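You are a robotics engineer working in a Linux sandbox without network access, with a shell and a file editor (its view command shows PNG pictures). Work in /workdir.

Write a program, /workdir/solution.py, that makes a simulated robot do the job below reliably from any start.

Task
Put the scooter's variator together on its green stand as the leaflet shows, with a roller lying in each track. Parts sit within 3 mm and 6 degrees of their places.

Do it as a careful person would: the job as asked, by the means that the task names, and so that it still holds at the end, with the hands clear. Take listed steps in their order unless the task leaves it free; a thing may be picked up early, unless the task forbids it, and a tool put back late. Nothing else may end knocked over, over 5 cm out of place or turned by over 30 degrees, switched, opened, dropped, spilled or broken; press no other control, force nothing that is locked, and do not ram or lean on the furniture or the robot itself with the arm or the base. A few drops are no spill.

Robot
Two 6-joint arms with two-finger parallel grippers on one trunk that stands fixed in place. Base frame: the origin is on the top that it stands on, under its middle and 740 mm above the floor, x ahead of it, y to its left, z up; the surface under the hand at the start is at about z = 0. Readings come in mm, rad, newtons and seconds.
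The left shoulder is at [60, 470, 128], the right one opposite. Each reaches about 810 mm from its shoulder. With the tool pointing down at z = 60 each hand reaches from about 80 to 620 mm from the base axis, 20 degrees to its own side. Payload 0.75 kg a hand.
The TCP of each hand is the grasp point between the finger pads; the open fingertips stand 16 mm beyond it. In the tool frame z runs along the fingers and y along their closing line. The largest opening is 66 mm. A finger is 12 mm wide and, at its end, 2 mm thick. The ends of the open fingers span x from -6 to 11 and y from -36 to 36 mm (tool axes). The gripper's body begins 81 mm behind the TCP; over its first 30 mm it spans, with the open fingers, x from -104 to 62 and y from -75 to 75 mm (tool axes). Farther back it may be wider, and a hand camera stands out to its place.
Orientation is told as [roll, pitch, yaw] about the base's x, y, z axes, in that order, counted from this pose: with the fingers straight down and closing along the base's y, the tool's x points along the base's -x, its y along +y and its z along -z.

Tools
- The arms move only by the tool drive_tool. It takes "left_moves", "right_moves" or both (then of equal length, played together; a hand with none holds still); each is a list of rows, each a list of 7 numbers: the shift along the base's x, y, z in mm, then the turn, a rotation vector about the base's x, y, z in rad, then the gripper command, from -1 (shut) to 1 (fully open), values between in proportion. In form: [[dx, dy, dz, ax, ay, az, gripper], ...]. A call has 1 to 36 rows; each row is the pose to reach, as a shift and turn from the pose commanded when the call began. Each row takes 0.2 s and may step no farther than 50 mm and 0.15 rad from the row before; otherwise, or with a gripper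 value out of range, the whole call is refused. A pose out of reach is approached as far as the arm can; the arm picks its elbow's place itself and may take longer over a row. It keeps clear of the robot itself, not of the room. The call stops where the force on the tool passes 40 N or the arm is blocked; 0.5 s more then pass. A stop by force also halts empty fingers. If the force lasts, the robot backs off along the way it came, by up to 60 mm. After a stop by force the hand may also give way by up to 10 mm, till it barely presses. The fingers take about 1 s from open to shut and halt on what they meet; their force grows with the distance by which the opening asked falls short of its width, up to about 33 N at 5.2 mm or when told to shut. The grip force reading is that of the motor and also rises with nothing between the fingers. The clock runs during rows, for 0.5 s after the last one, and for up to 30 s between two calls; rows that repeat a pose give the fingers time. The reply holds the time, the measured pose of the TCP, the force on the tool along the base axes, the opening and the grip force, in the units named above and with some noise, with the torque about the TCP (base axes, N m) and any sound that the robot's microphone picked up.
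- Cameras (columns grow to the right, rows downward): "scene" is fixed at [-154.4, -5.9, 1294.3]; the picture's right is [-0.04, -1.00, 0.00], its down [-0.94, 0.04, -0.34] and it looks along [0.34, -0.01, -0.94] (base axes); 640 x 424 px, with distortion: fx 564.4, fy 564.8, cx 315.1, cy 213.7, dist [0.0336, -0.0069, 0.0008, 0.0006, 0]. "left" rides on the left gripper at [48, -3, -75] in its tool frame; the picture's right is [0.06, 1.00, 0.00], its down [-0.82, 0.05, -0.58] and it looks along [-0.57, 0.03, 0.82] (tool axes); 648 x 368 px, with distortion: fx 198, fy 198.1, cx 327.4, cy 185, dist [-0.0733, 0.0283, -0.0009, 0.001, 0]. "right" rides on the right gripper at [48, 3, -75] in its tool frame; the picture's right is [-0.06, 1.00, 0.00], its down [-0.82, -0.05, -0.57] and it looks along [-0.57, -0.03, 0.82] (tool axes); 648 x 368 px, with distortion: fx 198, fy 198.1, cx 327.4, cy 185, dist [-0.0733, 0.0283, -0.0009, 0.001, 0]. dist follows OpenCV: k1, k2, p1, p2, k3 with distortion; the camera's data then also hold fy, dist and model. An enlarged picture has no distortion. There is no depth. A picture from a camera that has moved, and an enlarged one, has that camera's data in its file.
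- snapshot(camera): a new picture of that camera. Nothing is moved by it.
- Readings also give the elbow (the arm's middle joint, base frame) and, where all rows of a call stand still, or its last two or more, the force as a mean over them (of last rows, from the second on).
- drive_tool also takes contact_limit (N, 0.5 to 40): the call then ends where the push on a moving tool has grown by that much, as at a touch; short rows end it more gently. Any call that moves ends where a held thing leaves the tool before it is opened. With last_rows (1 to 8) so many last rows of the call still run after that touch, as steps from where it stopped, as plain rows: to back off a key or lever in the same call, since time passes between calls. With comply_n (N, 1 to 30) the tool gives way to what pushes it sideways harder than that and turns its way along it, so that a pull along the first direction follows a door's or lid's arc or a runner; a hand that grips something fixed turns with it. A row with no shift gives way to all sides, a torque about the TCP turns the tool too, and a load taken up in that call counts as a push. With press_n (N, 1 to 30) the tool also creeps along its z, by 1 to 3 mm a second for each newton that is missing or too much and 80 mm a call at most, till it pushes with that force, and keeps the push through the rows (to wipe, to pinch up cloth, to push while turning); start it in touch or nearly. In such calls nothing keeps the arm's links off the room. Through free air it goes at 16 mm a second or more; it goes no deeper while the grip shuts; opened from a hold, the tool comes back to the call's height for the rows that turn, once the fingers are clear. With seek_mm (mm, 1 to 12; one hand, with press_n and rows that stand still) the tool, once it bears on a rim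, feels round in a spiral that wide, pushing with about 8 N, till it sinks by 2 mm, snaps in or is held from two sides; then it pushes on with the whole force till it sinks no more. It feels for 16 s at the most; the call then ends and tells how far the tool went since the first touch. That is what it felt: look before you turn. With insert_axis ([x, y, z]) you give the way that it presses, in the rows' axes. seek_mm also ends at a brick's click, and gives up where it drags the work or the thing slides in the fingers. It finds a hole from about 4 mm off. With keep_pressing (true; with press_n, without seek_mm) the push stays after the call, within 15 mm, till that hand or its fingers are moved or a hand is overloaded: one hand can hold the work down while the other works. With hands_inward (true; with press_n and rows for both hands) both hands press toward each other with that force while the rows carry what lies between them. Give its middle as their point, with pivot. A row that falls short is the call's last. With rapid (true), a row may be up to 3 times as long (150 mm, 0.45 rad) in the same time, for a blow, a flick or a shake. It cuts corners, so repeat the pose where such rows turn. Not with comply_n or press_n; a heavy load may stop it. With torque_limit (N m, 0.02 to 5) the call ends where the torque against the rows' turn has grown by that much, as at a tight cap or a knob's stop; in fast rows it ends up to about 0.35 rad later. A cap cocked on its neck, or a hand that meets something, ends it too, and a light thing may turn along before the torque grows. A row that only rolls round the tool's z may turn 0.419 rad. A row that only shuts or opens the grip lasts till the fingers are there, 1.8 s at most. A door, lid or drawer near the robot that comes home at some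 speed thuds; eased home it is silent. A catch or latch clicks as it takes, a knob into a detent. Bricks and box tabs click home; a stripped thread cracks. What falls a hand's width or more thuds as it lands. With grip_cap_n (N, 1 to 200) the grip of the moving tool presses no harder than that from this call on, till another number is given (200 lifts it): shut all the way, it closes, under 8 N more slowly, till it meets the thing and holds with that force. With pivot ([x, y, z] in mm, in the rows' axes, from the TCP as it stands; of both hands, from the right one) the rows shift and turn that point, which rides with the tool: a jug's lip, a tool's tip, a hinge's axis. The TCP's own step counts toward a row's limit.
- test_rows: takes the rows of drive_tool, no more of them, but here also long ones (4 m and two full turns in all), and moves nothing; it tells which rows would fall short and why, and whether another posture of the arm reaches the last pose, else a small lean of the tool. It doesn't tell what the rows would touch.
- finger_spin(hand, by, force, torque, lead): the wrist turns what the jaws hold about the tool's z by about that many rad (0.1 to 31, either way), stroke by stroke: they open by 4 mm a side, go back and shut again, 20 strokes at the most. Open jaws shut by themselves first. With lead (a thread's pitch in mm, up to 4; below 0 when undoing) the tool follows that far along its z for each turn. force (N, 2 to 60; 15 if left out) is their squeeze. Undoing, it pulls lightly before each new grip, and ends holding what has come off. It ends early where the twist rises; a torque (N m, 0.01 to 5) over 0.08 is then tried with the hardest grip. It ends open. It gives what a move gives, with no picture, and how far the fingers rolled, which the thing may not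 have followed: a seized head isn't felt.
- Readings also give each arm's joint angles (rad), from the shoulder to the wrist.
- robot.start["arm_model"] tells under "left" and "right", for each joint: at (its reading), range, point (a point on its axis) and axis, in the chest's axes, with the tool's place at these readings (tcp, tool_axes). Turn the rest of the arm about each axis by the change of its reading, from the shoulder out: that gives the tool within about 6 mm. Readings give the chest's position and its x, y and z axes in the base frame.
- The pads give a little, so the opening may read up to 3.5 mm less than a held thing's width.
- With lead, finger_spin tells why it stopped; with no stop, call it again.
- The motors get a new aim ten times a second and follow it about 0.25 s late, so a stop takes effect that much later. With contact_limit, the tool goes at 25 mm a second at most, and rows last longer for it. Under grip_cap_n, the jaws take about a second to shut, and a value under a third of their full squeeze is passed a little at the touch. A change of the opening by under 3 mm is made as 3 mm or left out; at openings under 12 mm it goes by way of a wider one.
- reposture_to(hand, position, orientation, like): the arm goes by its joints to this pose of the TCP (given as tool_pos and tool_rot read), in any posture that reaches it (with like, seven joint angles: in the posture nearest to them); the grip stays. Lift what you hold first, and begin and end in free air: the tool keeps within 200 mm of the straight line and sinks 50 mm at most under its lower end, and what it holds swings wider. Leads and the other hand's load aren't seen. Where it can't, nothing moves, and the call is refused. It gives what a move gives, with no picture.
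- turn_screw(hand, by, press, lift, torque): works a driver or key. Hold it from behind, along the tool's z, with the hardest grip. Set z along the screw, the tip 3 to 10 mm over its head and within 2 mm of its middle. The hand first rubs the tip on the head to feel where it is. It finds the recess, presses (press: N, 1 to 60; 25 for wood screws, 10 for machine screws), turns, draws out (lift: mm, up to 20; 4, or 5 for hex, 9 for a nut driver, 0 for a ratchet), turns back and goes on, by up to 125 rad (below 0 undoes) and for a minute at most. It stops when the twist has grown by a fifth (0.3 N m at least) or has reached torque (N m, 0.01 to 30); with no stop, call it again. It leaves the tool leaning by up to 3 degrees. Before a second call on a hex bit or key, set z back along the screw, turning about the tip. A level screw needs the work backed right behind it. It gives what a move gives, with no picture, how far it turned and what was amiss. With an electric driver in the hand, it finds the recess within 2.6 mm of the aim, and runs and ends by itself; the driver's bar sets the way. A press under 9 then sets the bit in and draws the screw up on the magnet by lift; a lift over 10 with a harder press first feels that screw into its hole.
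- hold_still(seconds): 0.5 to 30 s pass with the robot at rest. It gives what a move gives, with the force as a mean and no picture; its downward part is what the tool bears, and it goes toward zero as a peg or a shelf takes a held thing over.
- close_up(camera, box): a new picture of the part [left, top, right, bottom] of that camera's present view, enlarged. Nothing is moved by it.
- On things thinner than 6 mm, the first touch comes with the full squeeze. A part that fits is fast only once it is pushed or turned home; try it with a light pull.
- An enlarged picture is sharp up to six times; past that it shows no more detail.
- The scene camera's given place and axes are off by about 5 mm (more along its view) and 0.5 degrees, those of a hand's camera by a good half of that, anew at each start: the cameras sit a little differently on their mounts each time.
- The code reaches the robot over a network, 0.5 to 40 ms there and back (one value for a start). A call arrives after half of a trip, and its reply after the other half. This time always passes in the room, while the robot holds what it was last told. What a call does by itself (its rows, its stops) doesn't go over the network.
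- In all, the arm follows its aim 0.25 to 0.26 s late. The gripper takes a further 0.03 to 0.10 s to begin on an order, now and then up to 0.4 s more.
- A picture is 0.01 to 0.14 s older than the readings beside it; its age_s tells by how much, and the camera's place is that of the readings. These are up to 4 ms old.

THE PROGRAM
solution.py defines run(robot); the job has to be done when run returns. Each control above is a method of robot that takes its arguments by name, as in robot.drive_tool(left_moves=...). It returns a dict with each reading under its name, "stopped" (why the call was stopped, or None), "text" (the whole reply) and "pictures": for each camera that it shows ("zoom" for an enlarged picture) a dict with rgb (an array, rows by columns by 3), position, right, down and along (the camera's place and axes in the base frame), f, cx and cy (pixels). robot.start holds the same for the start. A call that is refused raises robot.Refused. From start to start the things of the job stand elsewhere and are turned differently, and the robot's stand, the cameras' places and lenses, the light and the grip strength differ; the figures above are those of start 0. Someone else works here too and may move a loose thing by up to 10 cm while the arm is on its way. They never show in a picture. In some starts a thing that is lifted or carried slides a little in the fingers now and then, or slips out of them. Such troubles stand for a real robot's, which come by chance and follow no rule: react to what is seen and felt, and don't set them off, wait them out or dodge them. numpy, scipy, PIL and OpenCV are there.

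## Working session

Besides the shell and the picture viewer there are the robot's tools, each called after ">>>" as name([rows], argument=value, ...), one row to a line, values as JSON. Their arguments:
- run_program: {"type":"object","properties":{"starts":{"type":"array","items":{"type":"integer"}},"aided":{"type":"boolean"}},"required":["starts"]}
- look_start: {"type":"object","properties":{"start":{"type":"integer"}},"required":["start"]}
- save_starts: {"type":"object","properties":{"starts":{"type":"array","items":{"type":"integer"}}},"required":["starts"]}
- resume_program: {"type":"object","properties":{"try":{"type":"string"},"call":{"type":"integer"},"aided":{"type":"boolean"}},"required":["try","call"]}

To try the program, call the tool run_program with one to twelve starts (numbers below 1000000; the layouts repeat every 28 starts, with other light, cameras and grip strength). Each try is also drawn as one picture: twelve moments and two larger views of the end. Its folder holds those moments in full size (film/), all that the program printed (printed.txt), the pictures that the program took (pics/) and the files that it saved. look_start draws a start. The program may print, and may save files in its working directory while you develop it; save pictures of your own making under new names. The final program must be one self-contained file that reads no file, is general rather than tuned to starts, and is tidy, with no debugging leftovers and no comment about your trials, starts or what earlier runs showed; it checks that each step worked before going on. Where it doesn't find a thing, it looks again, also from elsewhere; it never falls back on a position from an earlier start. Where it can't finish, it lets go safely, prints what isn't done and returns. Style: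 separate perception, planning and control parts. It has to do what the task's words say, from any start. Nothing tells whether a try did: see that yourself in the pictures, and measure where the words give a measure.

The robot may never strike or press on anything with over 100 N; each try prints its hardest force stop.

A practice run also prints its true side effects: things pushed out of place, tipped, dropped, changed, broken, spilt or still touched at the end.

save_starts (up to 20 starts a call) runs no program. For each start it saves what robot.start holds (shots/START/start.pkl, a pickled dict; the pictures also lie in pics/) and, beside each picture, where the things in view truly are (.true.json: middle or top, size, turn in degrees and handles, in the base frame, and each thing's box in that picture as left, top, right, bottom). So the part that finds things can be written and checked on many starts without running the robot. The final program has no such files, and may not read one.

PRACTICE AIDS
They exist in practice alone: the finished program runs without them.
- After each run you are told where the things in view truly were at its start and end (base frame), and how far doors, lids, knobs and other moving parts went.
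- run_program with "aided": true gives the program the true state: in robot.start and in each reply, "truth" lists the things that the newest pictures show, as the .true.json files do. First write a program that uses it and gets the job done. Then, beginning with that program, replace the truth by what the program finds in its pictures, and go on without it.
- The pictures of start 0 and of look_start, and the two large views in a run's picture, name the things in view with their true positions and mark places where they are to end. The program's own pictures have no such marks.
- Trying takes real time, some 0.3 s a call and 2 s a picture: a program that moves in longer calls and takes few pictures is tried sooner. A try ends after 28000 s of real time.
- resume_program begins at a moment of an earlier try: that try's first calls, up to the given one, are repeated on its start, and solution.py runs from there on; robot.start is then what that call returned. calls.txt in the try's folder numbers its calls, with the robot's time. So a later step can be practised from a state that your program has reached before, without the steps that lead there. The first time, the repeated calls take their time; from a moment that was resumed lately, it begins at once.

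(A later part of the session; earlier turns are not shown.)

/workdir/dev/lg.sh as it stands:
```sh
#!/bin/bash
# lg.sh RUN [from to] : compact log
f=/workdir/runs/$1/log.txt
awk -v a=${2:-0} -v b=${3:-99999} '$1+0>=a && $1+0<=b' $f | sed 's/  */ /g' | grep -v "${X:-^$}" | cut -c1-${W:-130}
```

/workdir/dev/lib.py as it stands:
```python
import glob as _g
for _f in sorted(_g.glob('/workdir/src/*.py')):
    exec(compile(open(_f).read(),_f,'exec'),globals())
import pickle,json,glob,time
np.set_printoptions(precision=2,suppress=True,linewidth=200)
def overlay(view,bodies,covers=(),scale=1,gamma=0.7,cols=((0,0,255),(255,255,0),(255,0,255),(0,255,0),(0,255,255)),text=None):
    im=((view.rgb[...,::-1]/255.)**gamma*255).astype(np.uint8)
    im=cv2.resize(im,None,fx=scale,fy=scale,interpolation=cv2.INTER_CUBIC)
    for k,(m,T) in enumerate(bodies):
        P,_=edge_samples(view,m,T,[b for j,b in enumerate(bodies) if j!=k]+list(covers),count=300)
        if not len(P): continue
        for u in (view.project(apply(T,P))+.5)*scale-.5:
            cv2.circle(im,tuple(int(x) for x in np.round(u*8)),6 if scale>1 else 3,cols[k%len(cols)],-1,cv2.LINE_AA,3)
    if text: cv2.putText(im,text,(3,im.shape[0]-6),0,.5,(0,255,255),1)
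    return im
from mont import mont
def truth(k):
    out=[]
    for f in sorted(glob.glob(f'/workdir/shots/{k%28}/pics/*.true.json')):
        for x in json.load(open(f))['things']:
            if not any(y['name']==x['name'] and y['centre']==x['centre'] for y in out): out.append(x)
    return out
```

>>> run_program(starts=[12,13,14,15,16,17,18,19,20,21,22,23], aided=true)

```text
start 12: the program ran to its end; ended at 1049 s after 653 calls; force stops 0; side effects: none; picture: runs/050_start12/film.png
truly, at the start (base frame, mm): pulley boss middle [174.0, -37.0, 28.0], turned 169.0 degrees; roller weight middle [133.0, 44.0, 7.0], turned 60.0 degrees; roller weight middle [157.0, 88.0, 18.0], turned 45.0 degrees; roller weight middle [290.0, 191.0, 18.0], turned 2.0 degrees; roller weight middle [222.0, 66.0, 18.0], turned 33.0 degrees; roller weight middle [88.0, 33.0, 9.0], turned -21.0 degrees; roller weight middle [158.0, 175.0, 18.0], turned 10.0 degrees; slide piece middle [394.0, -177.0, 17.0], turned -38.0 degrees; slide piece middle [316.0, 146.0, 17.0], turned -169.0 degrees; slide piece middle [340.0, 318.0, 8.0], turned 152.0 degrees; ramp plate middle [260.0, -295.0, 23.0], turned -90.0 degrees; thrust collar middle [375.0, -255.0, 13.0], turned -178.0 degrees; yellow cloth middle [254.0, -578.0, 20.0], its own corners [[321.0, -480.0, 1.0], [249.0, -541.0, 1.0], [116.0, -579.0, 1.0], [356.0, -653.0, 1.0]], 32% lying open; variator pulley middle [275.0, -80.0, 47.0], turned -90.0 degrees; leaflet middle [550.0, -68.0, 133.0], turned -91.0 degrees; variator job board middle [290.0, -80.0, 15.0], turned -90.0 degrees
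truly, at the end (base frame, mm): roller weight middle [288.0, -101.0, 54.0], turned -60.0 degrees; slide piece middle [306.0, -62.0, 62.0], turned 30.0 degrees; slide piece middle [245.0, -62.0, 62.0], turned 150.0 degrees; slide piece middle [275.0, -115.0, 62.0], turned -90.0 degrees; ramp plate middle [275.0, -80.0, 69.0], turned -90.0 degrees; thrust collar middle [275.0, -80.0, 78.0], turned -157.0 degrees; yellow cloth middle [254.0, -578.0, 20.0], its own corners [[321.0, -480.0, 1.0], [249.0, -541.0, 1.0], [116.0, -579.0, 1.0], [356.0, -653.0, 1.0]], 32% lying open; variator pulley middle [275.0, -80.0, 47.0], turned -90.0 degrees; variator job board middle [290.0, -80.0, 15.0], turned -90.0 degrees; leaflet middle [550.0, -68.0, 133.0], turned -91.0 degrees
Setback: injected
Setback: a boss is not where it was
Setback: injected
Setback: a boss is not where it was
Setback: injected
Setback: injected
Setback: injected
Setback: injected
The variator is put together.

start 13: the program ran to its end; ended at 861 s after 570 calls; force stops 0; side effects: none; picture: runs/050_start13/film.png
truly, at the start (base frame, mm): pulley boss middle [304.0, 1.0, 29.0], turned -115.0 degrees; roller weight middle [291.0, -256.0, 18.0], turned -76.0 degrees; roller weight middle [184.0, -107.0, 7.0], turned -76.0 degrees; roller weight middle [284.0, 151.0, 18.0], turned -178.0 degrees; roller weight middle [215.0, 51.0, 18.0], turned 102.0 degrees; roller weight middle [271.0, 108.0, 18.0], turned 30.0 degrees; roller weight middle [319.0, 154.0, 18.0], turned 91.0 degrees; slide piece middle [450.0, -246.0, 17.0], turned 103.0 degrees; slide piece middle [409.0, 233.0, 8.0], turned -120.0 degrees; slide piece middle [435.0, 125.0, 17.0], turned 150.0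 degrees; ramp plate middle [310.0, -345.0, 23.0], turned -90.0 degrees; thrust collar middle [381.0, -305.0, 13.0], turned -19.0 degrees; variator pulley middle [325.0, -130.0, 47.0], turned -90.0 degrees; variator job board middle [340.0, -130.0, 15.0], turned -90.0 degrees; leaflet middle [632.0, -154.0, 133.0], turned -90.0 degrees
truly, at the end (base frame, mm): pulley boss middle [325.0, -130.0, 44.0], turned -116.0 degrees; roller weight middle [350.0, -130.0, 54.0], turned -180.0 degrees; roller weight middle [337.0, -108.0, 54.0], turned -120.0 degrees; roller weight middle [313.0, -150.0, 54.0], turned 60.0 degrees; roller weight middle [313.0, -108.0, 54.0], turned 120.0 degrees; roller weight middle [301.0, -130.0, 54.0], turned 0.0 degrees; roller weight middle [338.0, -152.0, 54.0], turned 120.0 degrees; slide piece middle [356.0, -112.0, 62.0], turned 30.0 degrees; slide piece middle [325.0, -165.0, 62.0], turned -90.0 degrees; slide piece middle [295.0, -112.0, 62.0], turned 150.0 degrees; ramp plate middle [325.0, -130.0, 69.0], turned -90.0 degrees; thrust collar middle [325.0, -130.0, 78.0], turned -11.0 degrees; yellow cloth middle [304.0, -627.0, 20.0], its own corners [[372.0, -530.0, 1.0], [299.0, -591.0, 1.0], [166.0, -629.0, 1.0], [406.0, -703.0, 1.0]], 32% lying open; variator pulley middle [325.0, -130.0, 47.0], turned -90.0 degrees; variator job board middle [340.0, -130.0, 15.0], turned -90.0 degrees; leaflet middle [632.0, -154.0, 133.0], turned -90.0 degrees
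Setback: injected
Setback: injected
Setback: injected
Setback: injected
Setback: injected
Setback: injected
The variator is put together.

start 14: the program ran to its end; ended at 1138 s after 699 calls; force stops 0; side effects: none; picture: runs/050_start14/film.png
truly, at the start (base frame, mm): pulley boss middle [155.0, -262.0, 19.0], turned 58.0 degrees; roller weight middle [183.0, -82.0, 9.0], turned 115.0 degrees; roller weight middle [126.0, 98.0, 9.0], turned -16.0 degrees; roller weight middle [280.0, 146.0, 18.0], turned -114.0 degrees; roller weight middle [185.0, 73.0, 9.0], turned 178.0 degrees; roller weight middle [315.0, 65.0, 18.0], turned -90.0 degrees; roller weight middle [342.0, 155.0, 18.0], turned 34.0 degrees; slide piece middle [451.0, -40.0, 17.0], turned -38.0 degrees; slide piece middle [442.0, 255.0, 8.0], turned -120.0 degrees; slide piece middle [484.0, 124.0, 6.0], turned -100.0 degrees; ramp plate middle [310.0, -345.0, 23.0], turned -90.0 degrees; thrust collar middle [410.0, -291.0, 13.0], turned 52.0 degrees; variator pulley middle [325.0, -130.0, 47.0], turned -90.0 degrees; variator job board middle [340.0, -130.0, 15.0], turned -90.0 degrees; leaflet middle [613.0, -152.0, 133.0], turned -87.0 degrees
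truly, at the end (base frame, mm): pulley boss middle [325.0, -131.0, 44.0], turned 174.0 degrees; roller weight middle [349.0, -131.0, 54.0], turned 0.0 degrees; roller weight middle [312.0, -109.0, 54.0], turned -60.0 degrees; roller weight middle [312.0, -152.0, 54.0], turned -120.0 degrees; roller weight middle [336.0, -110.0, 54.0], turned -120.0 degrees; roller weight middle [300.0, -131.0, 54.0], turned 180.0 degrees; roller weight middle [337.0, -152.0, 54.0], turned 120.0 degrees; slide piece middle [355.0, -113.0, 62.0], turned 30.0 degrees; slide piece middle [324.0, -166.0, 62.0], turned -90.0 degrees; slide piece middle [294.0, -113.0, 62.0], turned 149.0 degrees; ramp plate middle [325.0, -131.0, 69.0], turned -90.0 degrees; thrust collar middle [324.0, -130.0, 78.0], turned -6.0 degrees; yellow cloth middle [304.0, -627.0, 20.0], its own corners [[372.0, -530.0, 1.0], [299.0, -591.0, 1.0], [166.0, -629.0, 1.0], [406.0, -703.0, 1.0]], 32% lying open; variator pulley middle [324.0, -131.0, 47.0], turned -90.0 degrees; variator job board middle [340.0, -130.0, 15.0], turned -90.0 degrees; leaflet middle [613.0, -152.0, 133.0], turned -87.0 degrees
Setback: injected
Setback: injected
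Setback: injected
Setback: injected
Setback: injected
Setback: injected
The variator is put together.

start 15: the program ran to its end; ended at 881 s after 572 calls; force stops 0; side effects: none; picture: runs/050_start15/film.png
truly, at the start (base frame, mm): pulley boss middle [103.0, -96.0, 19.0], turned 137.0 degrees; roller weight middle [216.0, -140.0, 18.0], turned -22.0 degrees; roller weight middle [208.0, -242.0, 18.0], turned 51.0 degrees; roller weight middle [250.0, 125.0, 18.0], turned -90.0 degrees; roller weight middle [217.0, 24.0, 18.0], turned -160.0 degrees; roller weight middle [290.0, 55.0, 18.0], turned -66.0 degrees; roller weight middle [208.0, 135.0, 18.0], turned -108.0 degrees; slide piece middle [371.0, -20.0, 17.0], turned -163.0 degrees; slide piece middle [371.0, 128.0, 17.0], turned 65.0 degrees; slide piece middle [509.0, 183.0, 8.0], turned 39.0 degrees; ramp plate middle [310.0, -345.0, 23.0], turned -90.0 degrees; thrust collar middle [451.0, -109.0, 13.0], turned 80.0 degrees; variator pulley middle [325.0, -130.0, 47.0], turned -90.0 degrees; variator job board middle [340.0, -130.0, 15.0], turned -90.0 degrees; leaflet middle [612.0, -71.0, 133.0], turned -95.0 degrees
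truly, at the end (base frame, mm): roller weight middle [337.0, -108.0, 54.0], turned 60.0 degrees; roller weight middle [349.0, -130.0, 54.0], turned 0.0 degrees; roller weight middle [313.0, -150.0, 54.0], turned -119.0 degrees; roller weight middle [313.0, -108.0, 54.0], turned -60.0 degrees; roller weight middle [300.0, -130.0, 54.0], turned 0.0 degrees; roller weight middle [338.0, -151.0, 54.0], turned -59.0 degrees; slide piece middle [356.0, -112.0, 62.0], turned 30.0 degrees; slide piece middle [295.0, -112.0, 62.0], turned 150.0 degrees; slide piece middle [325.0, -165.0, 62.0], turned -90.0 degrees; ramp plate middle [325.0, -130.0, 69.0], turned 30.0 degrees; thrust collar middle [325.0, -130.0, 78.0], turned 83.0 degrees; yellow cloth middle [304.0, -627.0, 20.0], its own corners [[372.0, -530.0, 1.0], [299.0, -591.0, 1.0], [166.0, -629.0, 1.0], [406.0, -703.0, 1.0]], 32% lying open; variator pulley middle [325.0, -130.0, 47.0], turned -90.0 degrees; variator job board middle [340.0, -130.0, 15.0], turned -90.0 degrees
Setback: injected
Setback: injected
Setback: there is no way to take a roller
Setback: injected
Setback: injected
Setback: injected
Setback: injected
The variator is put together.

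start 16: the program ran to its end; ended at 1529 s after 1891 calls; force stops 0; side effects: vario boss on the floor; picture: runs/050_start16/film.png
truly, at the start (base frame, mm): pulley boss middle [134.0, -76.0, 19.0], turned -175.0 degrees; roller weight middle [99.0, 13.0, 9.0], turned 89.0 degrees; roller weight middle [229.0, -142.0, 18.0], turned 32.0 degrees; roller weight middle [227.0, 85.0, 18.0], turned 103.0 degrees; roller weight middle [230.0, -248.0, 18.0], turned -10.0 degrees; roller weight middle [292.0, -69.0, 18.0], turned -142.0 degrees; roller weight middle [280.0, 106.0, 18.0], turned -176.0 degrees; slide piece middle [463.0, -217.0, 17.0], turned -151.0 degrees; slide piece middle [379.0, 92.0, 17.0], turned -41.0 degrees; slide piece middle [377.0, 165.0, 8.0], turned -24.0 degrees; ramp plate middle [310.0, -395.0, 23.0], turned -90.0 degrees; thrust collar middle [425.0, -273.0, 13.0], turned -179.0 degrees; variator pulley middle [325.0, -180.0, 47.0], turned -90.0 degrees; variator job board middle [340.0, -180.0, 15.0], turned -90.0 degrees; leaflet middle [619.0, -233.0, 133.0], turned -92.0 degrees
truly, at the end (base frame, mm): roller weight middle [99.0, 13.0, 9.0], turned 89.0 degrees; roller weight middle [228.0, -143.0, 18.0], turned 32.0 degrees; roller weight middle [227.0, 87.0, 18.0], turned 103.0 degrees; roller weight middle [228.0, -248.0, 18.0], turned -10.0 degrees; roller weight middle [291.0, -70.0, 18.0], turned -142.0 degrees; roller weight middle [278.0, 106.0, 18.0], turned -176.0 degrees; slide piece middle [463.0, -217.0, 17.0], turned -152.0 degrees; slide piece middle [379.0, 92.0, 17.0], turned -41.0 degrees; slide piece middle [377.0, 165.0, 8.0], turned -24.0 degrees; ramp plate middle [310.0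, -395.0, 23.0], turned -90.0 degrees; thrust collar middle [425.0, -273.0, 13.0], turned -179.0 degrees; variator pulley middle [325.0, -180.0, 47.0], turned -90.0 degrees; variator job board middle [340.0, -180.0, 15.0], turned -90.0 degrees; yellow cloth middle [304.0, -678.0, 20.0], its own corners [[371.0, -580.0, 1.0], [299.0, -641.0, 1.0], [166.0, -679.0, 1.0], [406.0, -753.0, 1.0]], 32% lying open; leaflet middle [619.0, -233.0, 133.0], turned -92.0 degrees
Setback: a boss is not where it was
Setback: injected
Setback: a boss is not where it was
Setback: no loose boss is in sight
Setback: a boss is not where it was
Setback: no loose boss is in sight
Setback: a boss is not where it was
Setback: a boss is not where it was
Setback: a boss is not where it was
Not done; still to be fitted: boss, roller, roller, roller, roller, roller, roller, slide, slide, slide, plate, collar

start 17: the program ran to its end; ended at 810 s after 526 calls; force stops 0; side effects: none; picture: runs/050_start17/film.png
truly, at the start (base frame, mm): pulley boss middle [284.0, -66.0, 28.0], turned -9.0 degrees; roller weight middle [183.0, -41.0, 9.0], turned -69.0 degrees; roller weight middle [229.0, -258.0, 18.0], turned 136.0 degrees; roller weight middle [325.0, 139.0, 9.0], turned -177.0 degrees; roller weight middle [215.0, -202.0, 18.0], turned -35.0 degrees; roller weight middle [265.0, 13.0, 18.0], turned 165.0 degrees; roller weight middle [312.0, 108.0, 18.0], turned -102.0 degrees; slide piece middle [428.0, -86.0, 17.0], turned -113.0 degrees; slide piece middle [387.0, 51.0, 17.0], turned 31.0 degrees; slide piece middle [428.0, 79.0, 17.0], turned -62.0 degrees; ramp plate middle [310.0, -395.0, 23.0], turned -90.0 degrees; thrust collar middle [423.0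, -292.0, 13.0], turned 75.0 degrees; variator pulley middle [325.0, -180.0, 47.0], turned -90.0 degrees; variator job board middle [340.0, -180.0, 15.0], turned -90.0 degrees; leaflet middle [622.0, -94.0, 133.0], turned -91.0 degrees
truly, at the end (base frame, mm): pulley boss middle [325.0, -180.0, 44.0], turned -29.0 degrees; roller weight middle [312.0, -159.0, 54.0], turned -63.0 degrees; roller weight middle [350.0, -181.0, 54.0], turned 180.0 degrees; roller weight middle [336.0, -201.0, 54.0], turned 120.0 degrees; roller weight middle [336.0, -159.0, 54.0], turned 60.0 degrees; roller weight middle [300.0, -180.0, 54.0], turned 2.0 degrees; roller weight middle [312.0, -201.0, 54.0], turned -120.0 degrees; slide piece middle [356.0, -163.0, 62.0], turned 30.0 degrees; slide piece middle [294.0, -162.0, 62.0], turned 150.0 degrees; slide piece middle [325.0, -215.0, 62.0], turned -90.0 degrees; ramp plate middle [325.0, -180.0, 69.0], turned -90.0 degrees; thrust collar middle [325.0, -180.0, 78.0], turned 122.0 degrees; variator pulley middle [325.0, -180.0, 47.0], turned -90.0 degrees; variator job board middle [340.0, -180.0, 15.0], turned -90.0 degrees; yellow cloth middle [304.0, -678.0, 20.0], its own corners [[371.0, -580.0, 1.0], [299.0, -641.0, 1.0], [166.0, -679.0, 1.0], [406.0, -753.0, 1.0]], 32% lying open
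Setback: injected
Setback: injected
Setback: injected
Setback: injected
Setback: injected
Setback: injected
The variator is put together.

start 18: the program ran to its end; ended at 1037 s after 638 calls; force stops 0; side effects: none; picture: runs/050_start18/film.png
truly, at the start (base frame, mm): pulley boss middle [214.0, -93.0, 28.0], turned 89.0 degrees; roller weight middle [283.0, -29.0, 18.0], turned 115.0 degrees; roller weight middle [210.0, -245.0, 18.0], turned 158.0 degrees; roller weight middle [283.0, 67.0, 18.0], turned -38.0 degrees; roller weight middle [213.0, -3.0, 18.0], turned 121.0 degrees; roller weight middle [245.0, 47.0, 18.0], turned 87.0 degrees; roller weight middle [320.0, 102.0, 18.0], turned 138.0 degrees; slide piece middle [492.0, -86.0, 6.0], turned 177.0 degrees; slide piece middle [470.0, -1.0, 17.0], turned -153.0 degrees; slide piece middle [363.0, 65.0, 17.0], turned 85.0 degrees; ramp plate middle [310.0, -395.0, 23.0], turned -90.0 degrees; thrust collar middle [463.0, -331.0, 13.0], turned 145.0 degrees; variator pulley middle [325.0, -180.0, 47.0], turned -90.0 degrees; variator job board middle [340.0, -180.0, 15.0], turned -90.0 degrees; leaflet middle [611.0, -193.0, 133.0], turned -92.0 degrees
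truly, at the end (base frame, mm): pulley boss middle [325.0, -180.0, 44.0], turned 42.0 degrees; roller weight middle [313.0, -158.0, 54.0], turned 120.0 degrees; roller weight middle [350.0, -180.0, 54.0], turned 180.0 degrees; roller weight middle [313.0, -202.0, 54.0], turned 60.0 degrees; roller weight middle [337.0, -158.0, 54.0], turned 60.0 degrees; roller weight middle [301.0, -180.0, 54.0], turned 0.0 degrees; roller weight middle [337.0, -201.0, 54.0], turned -60.0 degrees; slide piece middle [356.0, -163.0, 62.0], turned 30.0 degrees; slide piece middle [325.0, -216.0, 62.0], turned -90.0 degrees; slide piece middle [294.0, -162.0, 62.0], turned 150.0 degrees; ramp plate middle [325.0, -180.0, 69.0], turned -90.0 degrees; thrust collar middle [325.0, -180.0, 78.0], turned -170.0 degrees; variator pulley middle [325.0, -180.0, 47.0], turned -90.0 degrees; variator job board middle [340.0, -180.0, 15.0], turned -90.0 degrees; yellow cloth middle [304.0, -677.0, 20.0], its own corners [[372.0, -580.0, 1.0], [300.0, -641.0, 1.0], [166.0, -679.0, 1.0], [406.0, -753.0, 1.0]], 32% lying open; leaflet middle [611.0, -193.0, 133.0], turned -92.0 degrees
Setback: injected
Setback: injected
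Setback: injected
Setback: injected
Setback: injected
Setback: injected
The variator is put together.

start 19: the program ran to its end; ended at 887 s after 598 calls; force stops 0; side effects: none; picture: runs/050_start19/film.png
truly, at the start (base frame, mm): pulley boss middle [124.0, -150.0, 19.0], turned -36.0 degrees; roller weight middle [247.0, -188.0, 18.0], turned -89.0 degrees; roller weight middle [167.0, 118.0, 9.0], turned 116.0 degrees; roller weight middle [223.0, 177.0, 18.0], turned -168.0 degrees; roller weight middle [288.0, -207.0, 18.0], turned -97.0 degrees; roller weight middle [212.0, 141.0, 18.0], turned -117.0 degrees; roller weight middle [232.0, 207.0, 18.0], turned 177.0 degrees; slide piece middle [429.0, -198.0, 17.0], turned 92.0 degrees; slide piece middle [382.0, 153.0, 17.0], turned 134.0 degrees; slide piece middle [463.0, 126.0, 17.0], turned -173.0 degrees; ramp plate middle [310.0, -295.0, 23.0], turned -90.0 degrees; thrust collar middle [448.0, -133.0, 13.0], turned -55.0 degrees; variator pulley middle [325.0, -80.0, 47.0], turned -90.0 degrees; variator job board middle [340.0, -80.0, 15.0], turned -90.0 degrees; leaflet middle [614.0, -62.0, 133.0], turned -93.0 degrees
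truly, at the end (base frame, mm): roller weight middle [350.0, -80.0, 54.0], turned 179.0 degrees; roller weight middle [313.0, -100.0, 54.0], turned -120.0 degrees; roller weight middle [337.0, -58.0, 54.0], turned -120.0 degrees; roller weight middle [300.0, -80.0, 54.0], turned 180.0 degrees; roller weight middle [338.0, -101.0, 54.0], turned 120.0 degrees; slide piece middle [356.0, -62.0, 62.0], turned 30.0 degrees; slide piece middle [295.0, -62.0, 62.0], turned 150.0 degrees; slide piece middle [326.0, -114.0, 62.0], turned -90.0 degrees; ramp plate middle [325.0, -79.0, 69.0], turned -90.0 degrees; thrust collar middle [325.0, -79.0, 78.0], turned -23.0 degrees; yellow cloth middle [304.0, -577.0, 20.0], its own corners [[372.0, -480.0, 1.0], [299.0, -541.0, 1.0], [166.0, -579.0, 1.0], [406.0, -653.0, 1.0]], 32% lying open; variator pulley middle [325.0, -80.0, 47.0], turned -90.0 degrees; variator job board middle [340.0, -80.0, 15.0], turned -90.0 degrees
Setback: injected
Setback: injected
Setback: injected
Setback: injected
Setback: injected
Setback: injected
The variator is put together.

start 20: the program ran to its end; ended at 1161 s after 744 calls; force stops 0; side effects: none; picture: runs/050_start20/film.png
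truly, at the start (base frame, mm): pulley boss middle [84.0, -30.0, 19.0], turned -77.0 degrees; roller weight middle [46.0, 65.0, 9.0], turned -149.0 degrees; roller weight middle [156.0, 91.0, 18.0], turned -89.0 degrees; roller weight middle [249.0, 207.0, 18.0], turned -165.0 degrees; roller weight middle [159.0, -172.0, 18.0], turned 25.0 degrees; roller weight middle [112.0, 33.0, 9.0], turned -51.0 degrees; roller weight middle [170.0, 193.0, 18.0], turned -168.0 degrees; slide piece middle [405.0, -74.0, 17.0], turned 176.0 degrees; slide piece middle [421.0, 104.0, 17.0], turned -62.0 degrees; slide piece middle [369.0, 82.0, 17.0], turned 157.0 degrees; ramp plate middle [260.0, -295.0, 23.0], turned -90.0 degrees; thrust collar middle [405.0, -219.0, 13.0], turned 28.0 degrees; variator pulley middle [275.0, -80.0, 47.0], turned -90.0 degrees; variator job board middle [290.0, -80.0, 15.0], turned -90.0 degrees; leaflet middle [552.0, -25.0, 133.0], turned -93.0 degrees
truly, at the end (base frame, mm): roller weight middle [288.0, -101.0, 54.0], turned -57.0 degrees; roller weight middle [263.0, -59.0, 54.0], turned -60.0 degrees; roller weight middle [263.0, -101.0, 54.0], turned 58.0 degrees; roller weight middle [250.0, -80.0, 54.0], turned -180.0 degrees; slide piece middle [306.0, -62.0, 62.0], turned 30.0 degrees; slide piece middle [275.0, -115.0, 62.0], turned -90.0 degrees; slide piece middle [245.0, -62.0, 62.0], turned 150.0 degrees; ramp plate middle [275.0, -79.0, 69.0], turned -90.0 degrees; thrust collar middle [275.0, -79.0, 78.0], turned 70.0 degrees; yellow cloth middle [254.0, -577.0, 20.0], its own corners [[322.0, -480.0, 1.0], [249.0, -541.0, 1.0], [116.0, -579.0, 1.0], [356.0, -653.0, 1.0]], 32% lying open; variator pulley middle [275.0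, -80.0, 47.0], turned -90.0 degrees; variator job board middle [290.0, -80.0, 15.0], turned -90.0 degrees
Setback: injected
Setback: injected
Setback: there is no way to take a roller
Setback: there is no way to take a roller
Setback: injected
Setback: injected
Setback: injected
Setback: injected
The variator is put together.

start 21: the program ran to its end; ended at 558 s after 512 calls; force stops 0; side effects: none; picture: runs/050_start21/film.png
truly, at the start (base frame, mm): pulley boss middle [173.0, -40.0, 10.0], turned -90.0 degrees; roller weight middle [210.0, -177.0, 18.0], turned -44.0 degrees; roller weight middle [186.0, 7.0, 7.0], turned 126.0 degrees; roller weight middle [294.0, 157.0, 18.0], turned 149.0 degrees; roller weight middle [133.0, -195.0, 9.0], turned -105.0 degrees; roller weight middle [292.0, -23.0, 18.0], turned -106.0 degrees; roller weight middle [254.0, 157.0, 18.0], turned 65.0 degrees; slide piece middle [349.0, -255.0, 17.0], turned 69.0 degrees; slide piece middle [488.0, 190.0, 8.0], turned -140.0 degrees; slide piece middle [385.0, 218.0, 8.0], turned 147.0 degrees; ramp plate middle [310.0, -345.0, 23.0], turned -90.0 degrees; thrust collar middle [455.0, -192.0, 13.0], turned 92.0 degrees; variator pulley middle [325.0, -130.0, 47.0], turned -90.0 degrees; variator job board middle [340.0, -130.0, 15.0], turned -90.0 degrees; leaflet middle [611.0, -164.0, 133.0], turned -95.0 degrees
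truly, at the end (base frame, mm): pulley boss middle [128.0, -182.0, 11.0], turned -118.0 degrees; roller weight middle [465.0, -417.0, 18.0], turned -44.0 degrees; roller weight middle [186.0, 7.0, 7.0], turned 126.0 degrees; roller weight middle [294.0, 157.0, 18.0], turned 149.0 degrees; roller weight middle [128.0, -213.0, 9.0], turned 74.0 degrees; roller weight middle [292.0, -23.0, 18.0], turned -106.0 degrees; roller weight middle [254.0, 157.0, 18.0], turned 65.0 degrees; slide piece middle [349.0, -255.0, 17.0], turned 69.0 degrees; slide piece middle [488.0, 190.0, 8.0], turned -140.0 degrees; slide piece middle [385.0, 218.0, 8.0], turned 147.0 degrees; ramp plate middle [310.0, -345.0, 23.0], turned -90.0 degrees; thrust collar middle [455.0, -192.0, 13.0], turned 92.0 degrees; yellow cloth middle [304.0, -628.0, 20.0], its own corners [[371.0, -530.0, 1.0], [299.0, -591.0, 1.0], [166.0, -629.0, 1.0], [406.0, -703.0, 1.0]], 32% lying open; variator pulley middle [325.0, -130.0, 47.0], turned -90.0 degrees; variator job board middle [340.0, -130.0, 15.0], turned -90.0 degrees; leaflet middle [611.0, -164.0, 133.0], turned -95.0 degrees
Setback: a boss is not where it was
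Setback: injected
Setback: injected
Setback: the fingers missed a boss
Setback: there is no way to take a boss
Setback: the right arm was stopped: stopped in row 7 (right hand): the held thing left the tool; the commanded pose is now the measured one
Setback: there is no way to take a boss
Setback: a boss is not where it was
Setback: there is no way to take a boss
Not done; still to be fitted: boss, roller, roller, roller, roller, roller, roller, slide, slide, slide, plate, collar

start 22: the program ran to its end; ended at 981 s after 666 calls; force stops 0; side effects: none; picture: runs/050_start22/film.png
truly, at the start (base frame, mm): pulley boss middle [170.0, -96.0, 11.0], turned 90.0 degrees; roller weight middle [124.0, -288.0, 9.0], turned 165.0 degrees; roller weight middle [277.0, -5.0, 18.0], turned -9.0 degrees; roller weight middle [177.0, 101.0, 9.0], turned 8.0 degrees; roller weight middle [214.0, -145.0, 18.0], turned 152.0 degrees; roller weight middle [234.0, -291.0, 18.0], turned 158.0 degrees; roller weight middle [309.0, 98.0, 18.0], turned 88.0 degrees; slide piece middle [439.0, -160.0, 17.0], turned 1.0 degrees; slide piece middle [423.0, 37.0, 17.0], turned -132.0 degrees; slide piece middle [387.0, 187.0, 8.0], turned -100.0 degrees; ramp plate middle [310.0, -395.0, 23.0], turned -90.0 degrees; thrust collar middle [439.0, -297.0, 13.0], turned -176.0 degrees; variator pulley middle [325.0, -180.0, 47.0], turned -90.0 degrees; variator job board middle [340.0, -180.0, 15.0], turned -90.0 degrees; leaflet middle [607.0, -116.0, 133.0], turned -86.0 degrees
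truly, at the end (base frame, mm): pulley boss middle [325.0, -180.0, 44.0], turned -11.0 degrees; roller weight middle [300.0, -180.0, 54.0], turned -180.0 degrees; roller weight middle [313.0, -201.0, 54.0], turned -120.0 degrees; roller weight middle [313.0, -158.0, 54.0], turned 120.0 degrees; roller weight middle [337.0, -158.0, 54.0], turned -120.0 degrees; roller weight middle [337.0, -202.0, 54.0], turned 122.0 degrees; slide piece middle [355.0, -162.0, 62.0], turned 30.0 degrees; slide piece middle [294.0, -162.0, 62.0], turned 151.0 degrees; slide piece middle [325.0, -215.0, 62.0], turned -90.0 degrees; ramp plate middle [325.0, -180.0, 69.0], turned -90.0 degrees; thrust collar middle [325.0, -180.0, 78.0], turned -136.0 degrees; variator pulley middle [325.0, -180.0, 47.0], turned -90.0 degrees; variator job board middle [340.0, -180.0, 15.0], turned -90.0 degrees; yellow cloth middle [304.0, -678.0, 20.0], its own corners [[371.0, -580.0, 1.0], [299.0, -641.0, 1.0], [166.0, -679.0, 1.0], [406.0, -753.0, 1.0]], 32% lying open; leaflet middle [607.0, -116.0, 133.0], turned -86.0 degrees
Setback: injected
Setback: injected
Setback: injected
Setback: injected
Setback: injected
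Setback: injected
The variator is put together.

start 23: the program ran to its end; ended at 1033 s after 652 calls; force stops 0; side effects: none; picture: runs/050_start23/film.png
truly, at the start (base frame, mm): pulley boss middle [179.0, -210.0, 11.0], turned 90.0 degrees; roller weight middle [123.0, 15.0, 9.0], turned -72.0 degrees; roller weight middle [129.0, -81.0, 9.0], turned -33.0 degrees; roller weight middle [183.0, 175.0, 7.0], turned 114.0 degrees; roller weight middle [217.0, -75.0, 18.0], turned 170.0 degrees; roller weight middle [162.0, 60.0, 9.0], turned 38.0 degrees; roller weight middle [291.0, 174.0, 18.0], turned -180.0 degrees; slide piece middle [430.0, -199.0, 17.0], turned 20.0 degrees; slide piece middle [404.0, 85.0, 17.0], turned -91.0 degrees; slide piece middle [467.0, 207.0, 17.0], turned -32.0 degrees; ramp plate middle [310.0, -295.0, 23.0], turned -90.0 degrees; thrust collar middle [441.0, -24.0, 13.0], turned -13.0 degrees; variator pulley middle [325.0, -80.0, 47.0], turned -90.0 degrees; variator job board middle [340.0, -80.0, 15.0], turned -90.0 degrees; leaflet middle [609.0, -14.0, 133.0], turned -89.0 degrees
truly, at the end (base frame, mm): pulley boss middle [325.0, -80.0, 44.0], turned 140.0 degrees; roller weight middle [313.0, -60.0, 54.0], turned -60.0 degrees; roller weight middle [350.0, -80.0, 54.0], turned 180.0 degrees; roller weight middle [313.0, -101.0, 54.0], turned -120.0 degrees; roller weight middle [337.0, -58.0, 54.0], turned -120.0 degrees; roller weight middle [301.0, -80.0, 54.0], turned 0.0 degrees; roller weight middle [337.0, -101.0, 54.0], turned -60.0 degrees; slide piece middle [355.0, -63.0, 62.0], turned 30.0 degrees; slide piece middle [294.0, -63.0, 62.0], turned 150.0 degrees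; slide piece middle [325.0, -116.0, 62.0], turned -90.0 degrees; ramp plate middle [325.0, -80.0, 69.0], turned -90.0 degrees; thrust collar middle [325.0, -80.0, 78.0], turned -4.0 degrees; yellow cloth middle [304.0, -578.0, 20.0], its own corners [[371.0, -480.0, 1.0], [299.0, -541.0, 1.0], [166.0, -579.0, 1.0], [406.0, -653.0, 1.0]], 32% lying open; variator pulley middle [325.0, -80.0, 47.0], turned -90.0 degrees; variator job board middle [340.0, -80.0, 15.0], turned -90.0 degrees
Setback: injected
Setback: injected
Setback: injected
Setback: injected
Setback: injected
Setback: injected
The variator is put together.
```

```bash
cd /workdir && X=" seat \| pulley (\| trim \| down \|-> None\| align\|sight \|fingers 0\|rec slide\|rec collar\|rec plate\|leaflet" W=140 dev/lg.sh 050_start21 45 999 | head -90
```

```text
 59 58 PLAN boss right lean 0 open 32 cost 0.25 tips (-143,89,7) spot (-72,-128,9) way 1
 61 63 TRUE pulley boss (-195,118,11) {'tilt': 90}
 61 63 PRINT Setback: a boss is not where it was
 66 73 grip 66.0 -> 66.0
 71 73 rec boss (-196,93,20) -> (-198.6,117.2,9.4) z(-0.8,0.6,0.0) yaw 166 fit 0.74 227 col 0.80
 72 73 PLAN boss right lean 40 open 32 cost 1.15 tips (-193,113,7) spot (-72,-128,9) way 1
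 74 83 hov boss (-199,117,9) -> (-197.0,117.8,12.8) z(-0.8,0.6,0.0) yaw -128 fit 0.84 794 col 0.80
 75 83 PLAN boss right lean 40 open 32 cost 0.94 tips (-192,114,10) spot (-72,-128,9) way 1
 77 92 lower (-0.1,0.6,0.4) z 10.5 F (-0,1,-1)
 78 93 grip 0.0 -> 20.0
 79 94 INJECT drop boss (-152,31,62)
 81 98 PRINT Setback: injected
 84 100 TRUE pulley boss (-157,41,11) {'tilt': 90}
 86 105 grip 66.0 -> 66.0
 90 105 rec boss (-166,22,20) -> (-162.2,36.4,8.4) z(-0.8,0.6,0.0) yaw 62 fit 0.56 230 col 0.80
 91 105 PLAN boss right lean 0 open 32 cost 0.17 tips (-169,42,5) spot (-72,-128,9) way 1
 93 113 hov boss (-162,36,8) -> (-159.0,40.9,11.7) z(-0.8,0.6,0.0) yaw 151 fit 0.69 600 col 0.80
 94 113 PLAN boss right lean 0 open 32 cost 0.06 tips (-166,46,8) spot (-72,-128,9) way 1
 96 122 lower (0.7,1.4,-0.2) z 8.0 F (-0,4,-0)
 98 126 grip 0.0 -> 20.0
 99 127 INJECT drop boss (-84,-100,79)
101 130 PRINT Setback: injected
104 132 TRUE pulley boss (-186,160,11) {'tilt': 90}
106 137 grip 66.0 -> 66.0
119 137 rec boss (168,-199,30) -> (179.8,-207.2,11.2) z(0.1,1.0,-0.0) yaw -56 fit 0.69 180 col 0.80
136 143 rec boss (-62,-21,14) -> (-50.4,-30.3,30.0) z(1.0,0.0,-0.1) yaw -154 fit 0.64 331 col 0.80
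137 143 PLAN boss right lean -40 open 32 cost 1.19 tips (-59,-30,30) spot (-72,-128,9) way 2
139 153 hov boss (-50,-30,30) -> (-51.0,-25.7,29.9) z(1.0,-0.0,0.0) yaw -0 fit 0.65 416 col 0.80
140 153 PLAN boss right lean -40 open 32 cost 1.24 tips (-61,-26,27) spot (-72,-128,9) way 3
142 160 lower (1.0,-0.9,1.2) z 28.1 F (1,-1,2)
143 161 grip 0.0 -> 0.0
144 162 grip 32.0 -> 32.0
144 162 PRINT Setback: the fingers missed a boss
147 164 PLAN boss right lean -40 open 32 cost 1.30 tips (-61,-26,27) spot (-72,-128,9) way 3
149 169 hov boss (-51,-26,30) -> (-54.2,-10.8,38.1) z(1.0,-0.0,0.2) yaw 16 fit 0.62 366 col 0.80
150 169 PLAN boss right lean -40 open 32 cost 0.89 tips (-60,-11,34) spot (-72,-128,9) way 2
152 175 hov boss (-54,-11,38) -> (-50.0,-29.0,21.6) z(1.0,-0.0,0.2) yaw 18 fit 0.70 140 col 0.80
152 175 PRINT Setback: there is no way to take a boss
157 186 grip 66.0 -> 66.0
160 186 rec boss (-183,130,20) -> (-189.9,161.2,8.7) z(-1.0,-0.1,0.0) yaw -87 fit 0.70 190 col 0.80
161 186 PLAN boss right lean 40 open 32 cost 1.25 tips (-183,162,6) spot (-72,-128,9) way 1
163 199 hov boss (-190,161,9) -> (-186.7,161.5,13.3) z(-1.0,-0.1,0.0) yaw -86 fit 0.86 826 col 0.80
164 199 PLAN boss right lean 40 open 32 cost 0.94 tips (-180,162,11) spot (-72,-128,9) way 2
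167 215 lower (-0.4,-0.0,-1.3) z 9.3 F (5,11,-2)
168 216 grip 0.0 -> 19.8
170 220 STOPPED stopped in row 7 (right hand): the held thing left the tool; the commanded pose is now the measured one
170 220 PRINT Setback: the right arm was stopped: stopped in row 7 (right hand): the held thing left the tool; the commanded pose is now the
173 222 TRUE pulley boss (-194,-52,11) {'tilt': 90}
175 228 grip 66.0 -> 65.5
177 228 rec boss (-92,290,20) -> (-101.8,294.4,25.7) z(1.0,-0.0,-0.0) yaw 94 fit 0.61 279 col 0.80
177 228 PRINT Setback: there is no way to take a boss
245 324 rec boss (-57,298,14) -> (-54.7,309.2,13.4) z(1.0,0.0,-0.0) yaw -107 fit 0.55 158 col 0.80
247 330 PLAN boss left lean 0 open 32 cost 1.51 tips (-52,309,10) spot (-156,88,0) way 1
249 334 PRINT Setback: a boss is not where it was
254 343 grip 66.0 -> 66.0
470 521 rec boss (-195,-18,20) -> (-199.6,-53.8,9.6) z(-0.9,0.5,-0.0) yaw -39 fit 0.62 262 col 0.80
471 521 rec boss (-189,-29,14) -> (-199.5,-53.5,9.8) z(-0.9,0.5,-0.0) yaw -27 fit 0.68 304 col 0.80
510 546 stray boss (-60,19,14) -> (-52.1,25.7,17.6) z(-1.0,-0.0,0.1) fit 0.91 122 col 0.80
510 546 PRINT Setback: there is no way to take a boss
512 558 PRINT Not done; still to be fitted: boss, roller, roller, roller, roller, roller, roller, slide, slide, slide, plate, collar
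512 558 END real 1250
```

```bash
cd /workdir && X=" seat \| pulley (\| trim \| down \|-> None\| align\|sight \|fingers 0\|rec slide\|rec collar\|rec plate\|leaflet" W=140 dev/lg.sh 050_start16 45 600 | head -32; X=" seat \| pulley (\| trim \| down \|-> None\| align\|sight \|fingers 0\|rec slide\|rec collar\|rec plate\|leaflet\|held\| dip\| grip\| lower\|hov " W=140 dev/lg.sh 050_start20 | grep -B5 -A5 "no way" | head -30
```

```text
 53 51 PLAN boss right lean 0 open 32 cost 0.12 tips (-189,105,31) spot False way 1
 55 56 TRUE pulley boss (-251,116,19) {'tilt': 0}
 55 56 PRINT Setback: a boss is not where it was
 60 63 grip 66.0 -> 66.1
 65 63 rec boss (-254,124,14) -> (-249.6,113.8,19.9) z(0.0,-0.0,1.0) yaw -1 fit 0.75 569 col 0.80
 66 63 PLAN boss right lean 0 open 32 cost 0.04 tips (-250,114,31) spot False way 1
 68 68 hov boss (-250,114,20) -> (-248.6,114.4,20.7) z(0.0,-0.0,1.0) yaw 0 fit 0.85 814 col 0.80
 68 68 PLAN boss right lean 0 open 32 cost 0.01 tips (-249,114,32) spot False way 1
 70 75 lower (-0.3,1.4,-0.2) z 32.0 F (1,4,-1)
 71 76 grip 0.0 -> 20.1
 72 77 INJECT drop boss (-57,33,116)
 74 80 PRINT Setback: injected
 75 81 SOUND ['heard: thud']
 76 81 TRUE pulley boss (-602,-467,-518) {'tilt': 5}
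 77 83 SOUND ['heard: thud, thud']
 78 84 grip 66.0 -> 66.1
 79 84 TRUE pulley boss (-641,-789,-728) {'tilt': 90}
186 191 rec boss (-64,-23,14) -> (-52.5,-29.7,30.6) z(1.0,0.0,-0.1) yaw 125 fit 0.64 286 col 0.80
187 191 PLAN boss right lean -40 open 32 cost 1.02 tips (-59,-30,28) spot (-4,-124,9) way 2
189 200 hov boss (-52,-30,31) -> (-51.4,-16.7,41.8) z(1.0,-0.0,0.0) yaw 79 fit 0.69 392 col 0.55
190 200 PLAN boss right lean 0 open 24 cost 5.84 tips (-50,-16,40) spot (-4,-124,9) way 2
192 205 hovstray boss (-51,-17,42) -> (-48.4,-18.2,37.9) z(1.0,-0.0,-0.1) fit 0.62 228 col 0.00
193 205 PLAN boss right lean -40 open 32 cost 1.53 tips (-62,-18,36) spot (-4,-124,9) way 2
195 209 hov boss (-48,-18,38) -> (-51.0,-35.4,28.2) z(1.0,-0.0,0.0) yaw 67 fit 0.60 388 col 0.80
196 209 PLAN boss right lean -40 open 32 cost 0.90 tips (-58,-35,25) spot (-4,-124,9) way 3
198 215 PRINT Setback: a boss is not where it was
203 227 grip 66.0 -> 66.1
542 486 stray boss (216,90,14) -> (215.5,83.2,29.6) z(0.8,-0.0,0.7) fit 0.58 314 col 0.80
182 243 HOME roller True
187 246 PLAN roller right lean 10 open 25 cost 0.37 tips (-161,111,14) spot False way 2
189 253 PLAN roller right lean 10 open 25 cost 0.23 tips (-162,111,12) spot False way 1
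203 277 HOME roller True
208 280 PLAN roller right lean -20 open 25 cost 0.73 tips (-230,143,6) spot (1,-128,9) way 1
210 285 PRINT Setback: there is no way to take a roller
246 334 rec roller (-221,143,14) -> (-229.2,143.0,8.9) z(-0.5,0.9,0.0) yaw 65 fit 0.68 349 col 0.88
247 334 PLAN roller right lean 10 open 25 cost 0.27 tips (-122,170,12) spot False way 1
250 339 PLAN roller right lean 10 open 25 cost 0.18 tips (-119,170,21) spot False way 1
266 367 HOME roller True
271 370 PLAN roller right lean -20 open 25 cost 0.92 tips (-230,142,6) spot (1,-128,9) way 1
273 377 PRINT Setback: there is no way to take a roller
306 426 rec roller (-221,144,14) -> (-228.8,144.4,9.2) z(-0.5,0.9,0.0) yaw 139 fit 0.72 352 col 0.89
308 434 PLAN roller left lean 0 open 29 cost 0.14 tips (-105,272,14) spot (-70,100,9) way 1
310 438 PLAN roller left lean 0 open 29 cost 0.01 tips (-104,273,13) spot (-70,100,9) way 1
321 459 PLAN roller right lean 0 open 25 cost 0.22 tips (-71,100,21) spot False way 2
323 464 PLAN roller right lean 0 open 25 cost 0.04 tips (-71,101,21) spot False way 1
```

```bash
cd /workdir && X=" seat \| pulley (\| trim \| down \|-> None\| align\|held\| dip\| grip\| lower" W=150 dev/lg.sh 050_start20 205 212 | awk '{k=$3 $4 $5 $6 $7 $8 $9 $10 $11 $12; if(k!=p) print; p=k}' | head -14; X=" seat \| pulley (\| trim \| down \|-> None\| align\|held\| dip\| grip\| lower" W=150 dev/lg.sh 050_start20 269 275 | head -12;  grep -n "PLAN roller right.*tips (-2[23].,14" -A3 runs/050_start20/log.txt | cut -c1-150 | tail -14; cd dev; python replay.py 050_start21:136,177,245,510,470 050_start16:186,189,542
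```

```text
208 280 PLAN roller right lean -20 open 25 cost 0.73 tips (-230,143,6) spot (1,-128,9) way 1
210 285 hov roller (-229,144,9) -> (-229.1,143.9,9.3) z(-0.5,0.9,-0.0) yaw -87 fit 0.88 381 col 0.98
210 285 PRINT Setback: there is no way to take a roller
271 370 PLAN roller right lean -20 open 25 cost 0.92 tips (-230,142,6) spot (1,-128,9) way 1
273 377 hov roller (-229,143,9) -> (-229.2,144.0,9.0) z(-0.5,0.9,-0.0) yaw -94 fit 0.89 379 col 0.98
273 377 PRINT Setback: there is no way to take a roller
190:208   280 PLAN roller right lean -20 open 25 cost 0.73 tips (-230,143,6) spot (1,-128,9) way 1
191-209   285  down (-2.9,-0.2,-3.8) bias (0,-1,0,-1,0,0)
192-210   285 hov roller (-229,144,9) -> (-229.1,143.9,9.3) z(-0.5,0.9,-0.0) yaw -87 fit 0.88 381 col 0.98
193-210   285 PRINT Setback: there is no way to take a roller
--
239:271   370 PLAN roller right lean -20 open 25 cost 0.92 tips (-230,142,6) spot (1,-128,9) way 1
240-272   377  down (-2.3,-0.9,-4.0) bias (0,-4,-1,-1,-2,1)
241-273   377 hov roller (-229,143,9) -> (-229.2,144.0,9.0) z(-0.5,0.9,-0.0) yaw -94 fit 0.89 379 col 0.98
242-273   377 PRINT Setback: there is no way to take a roller
```

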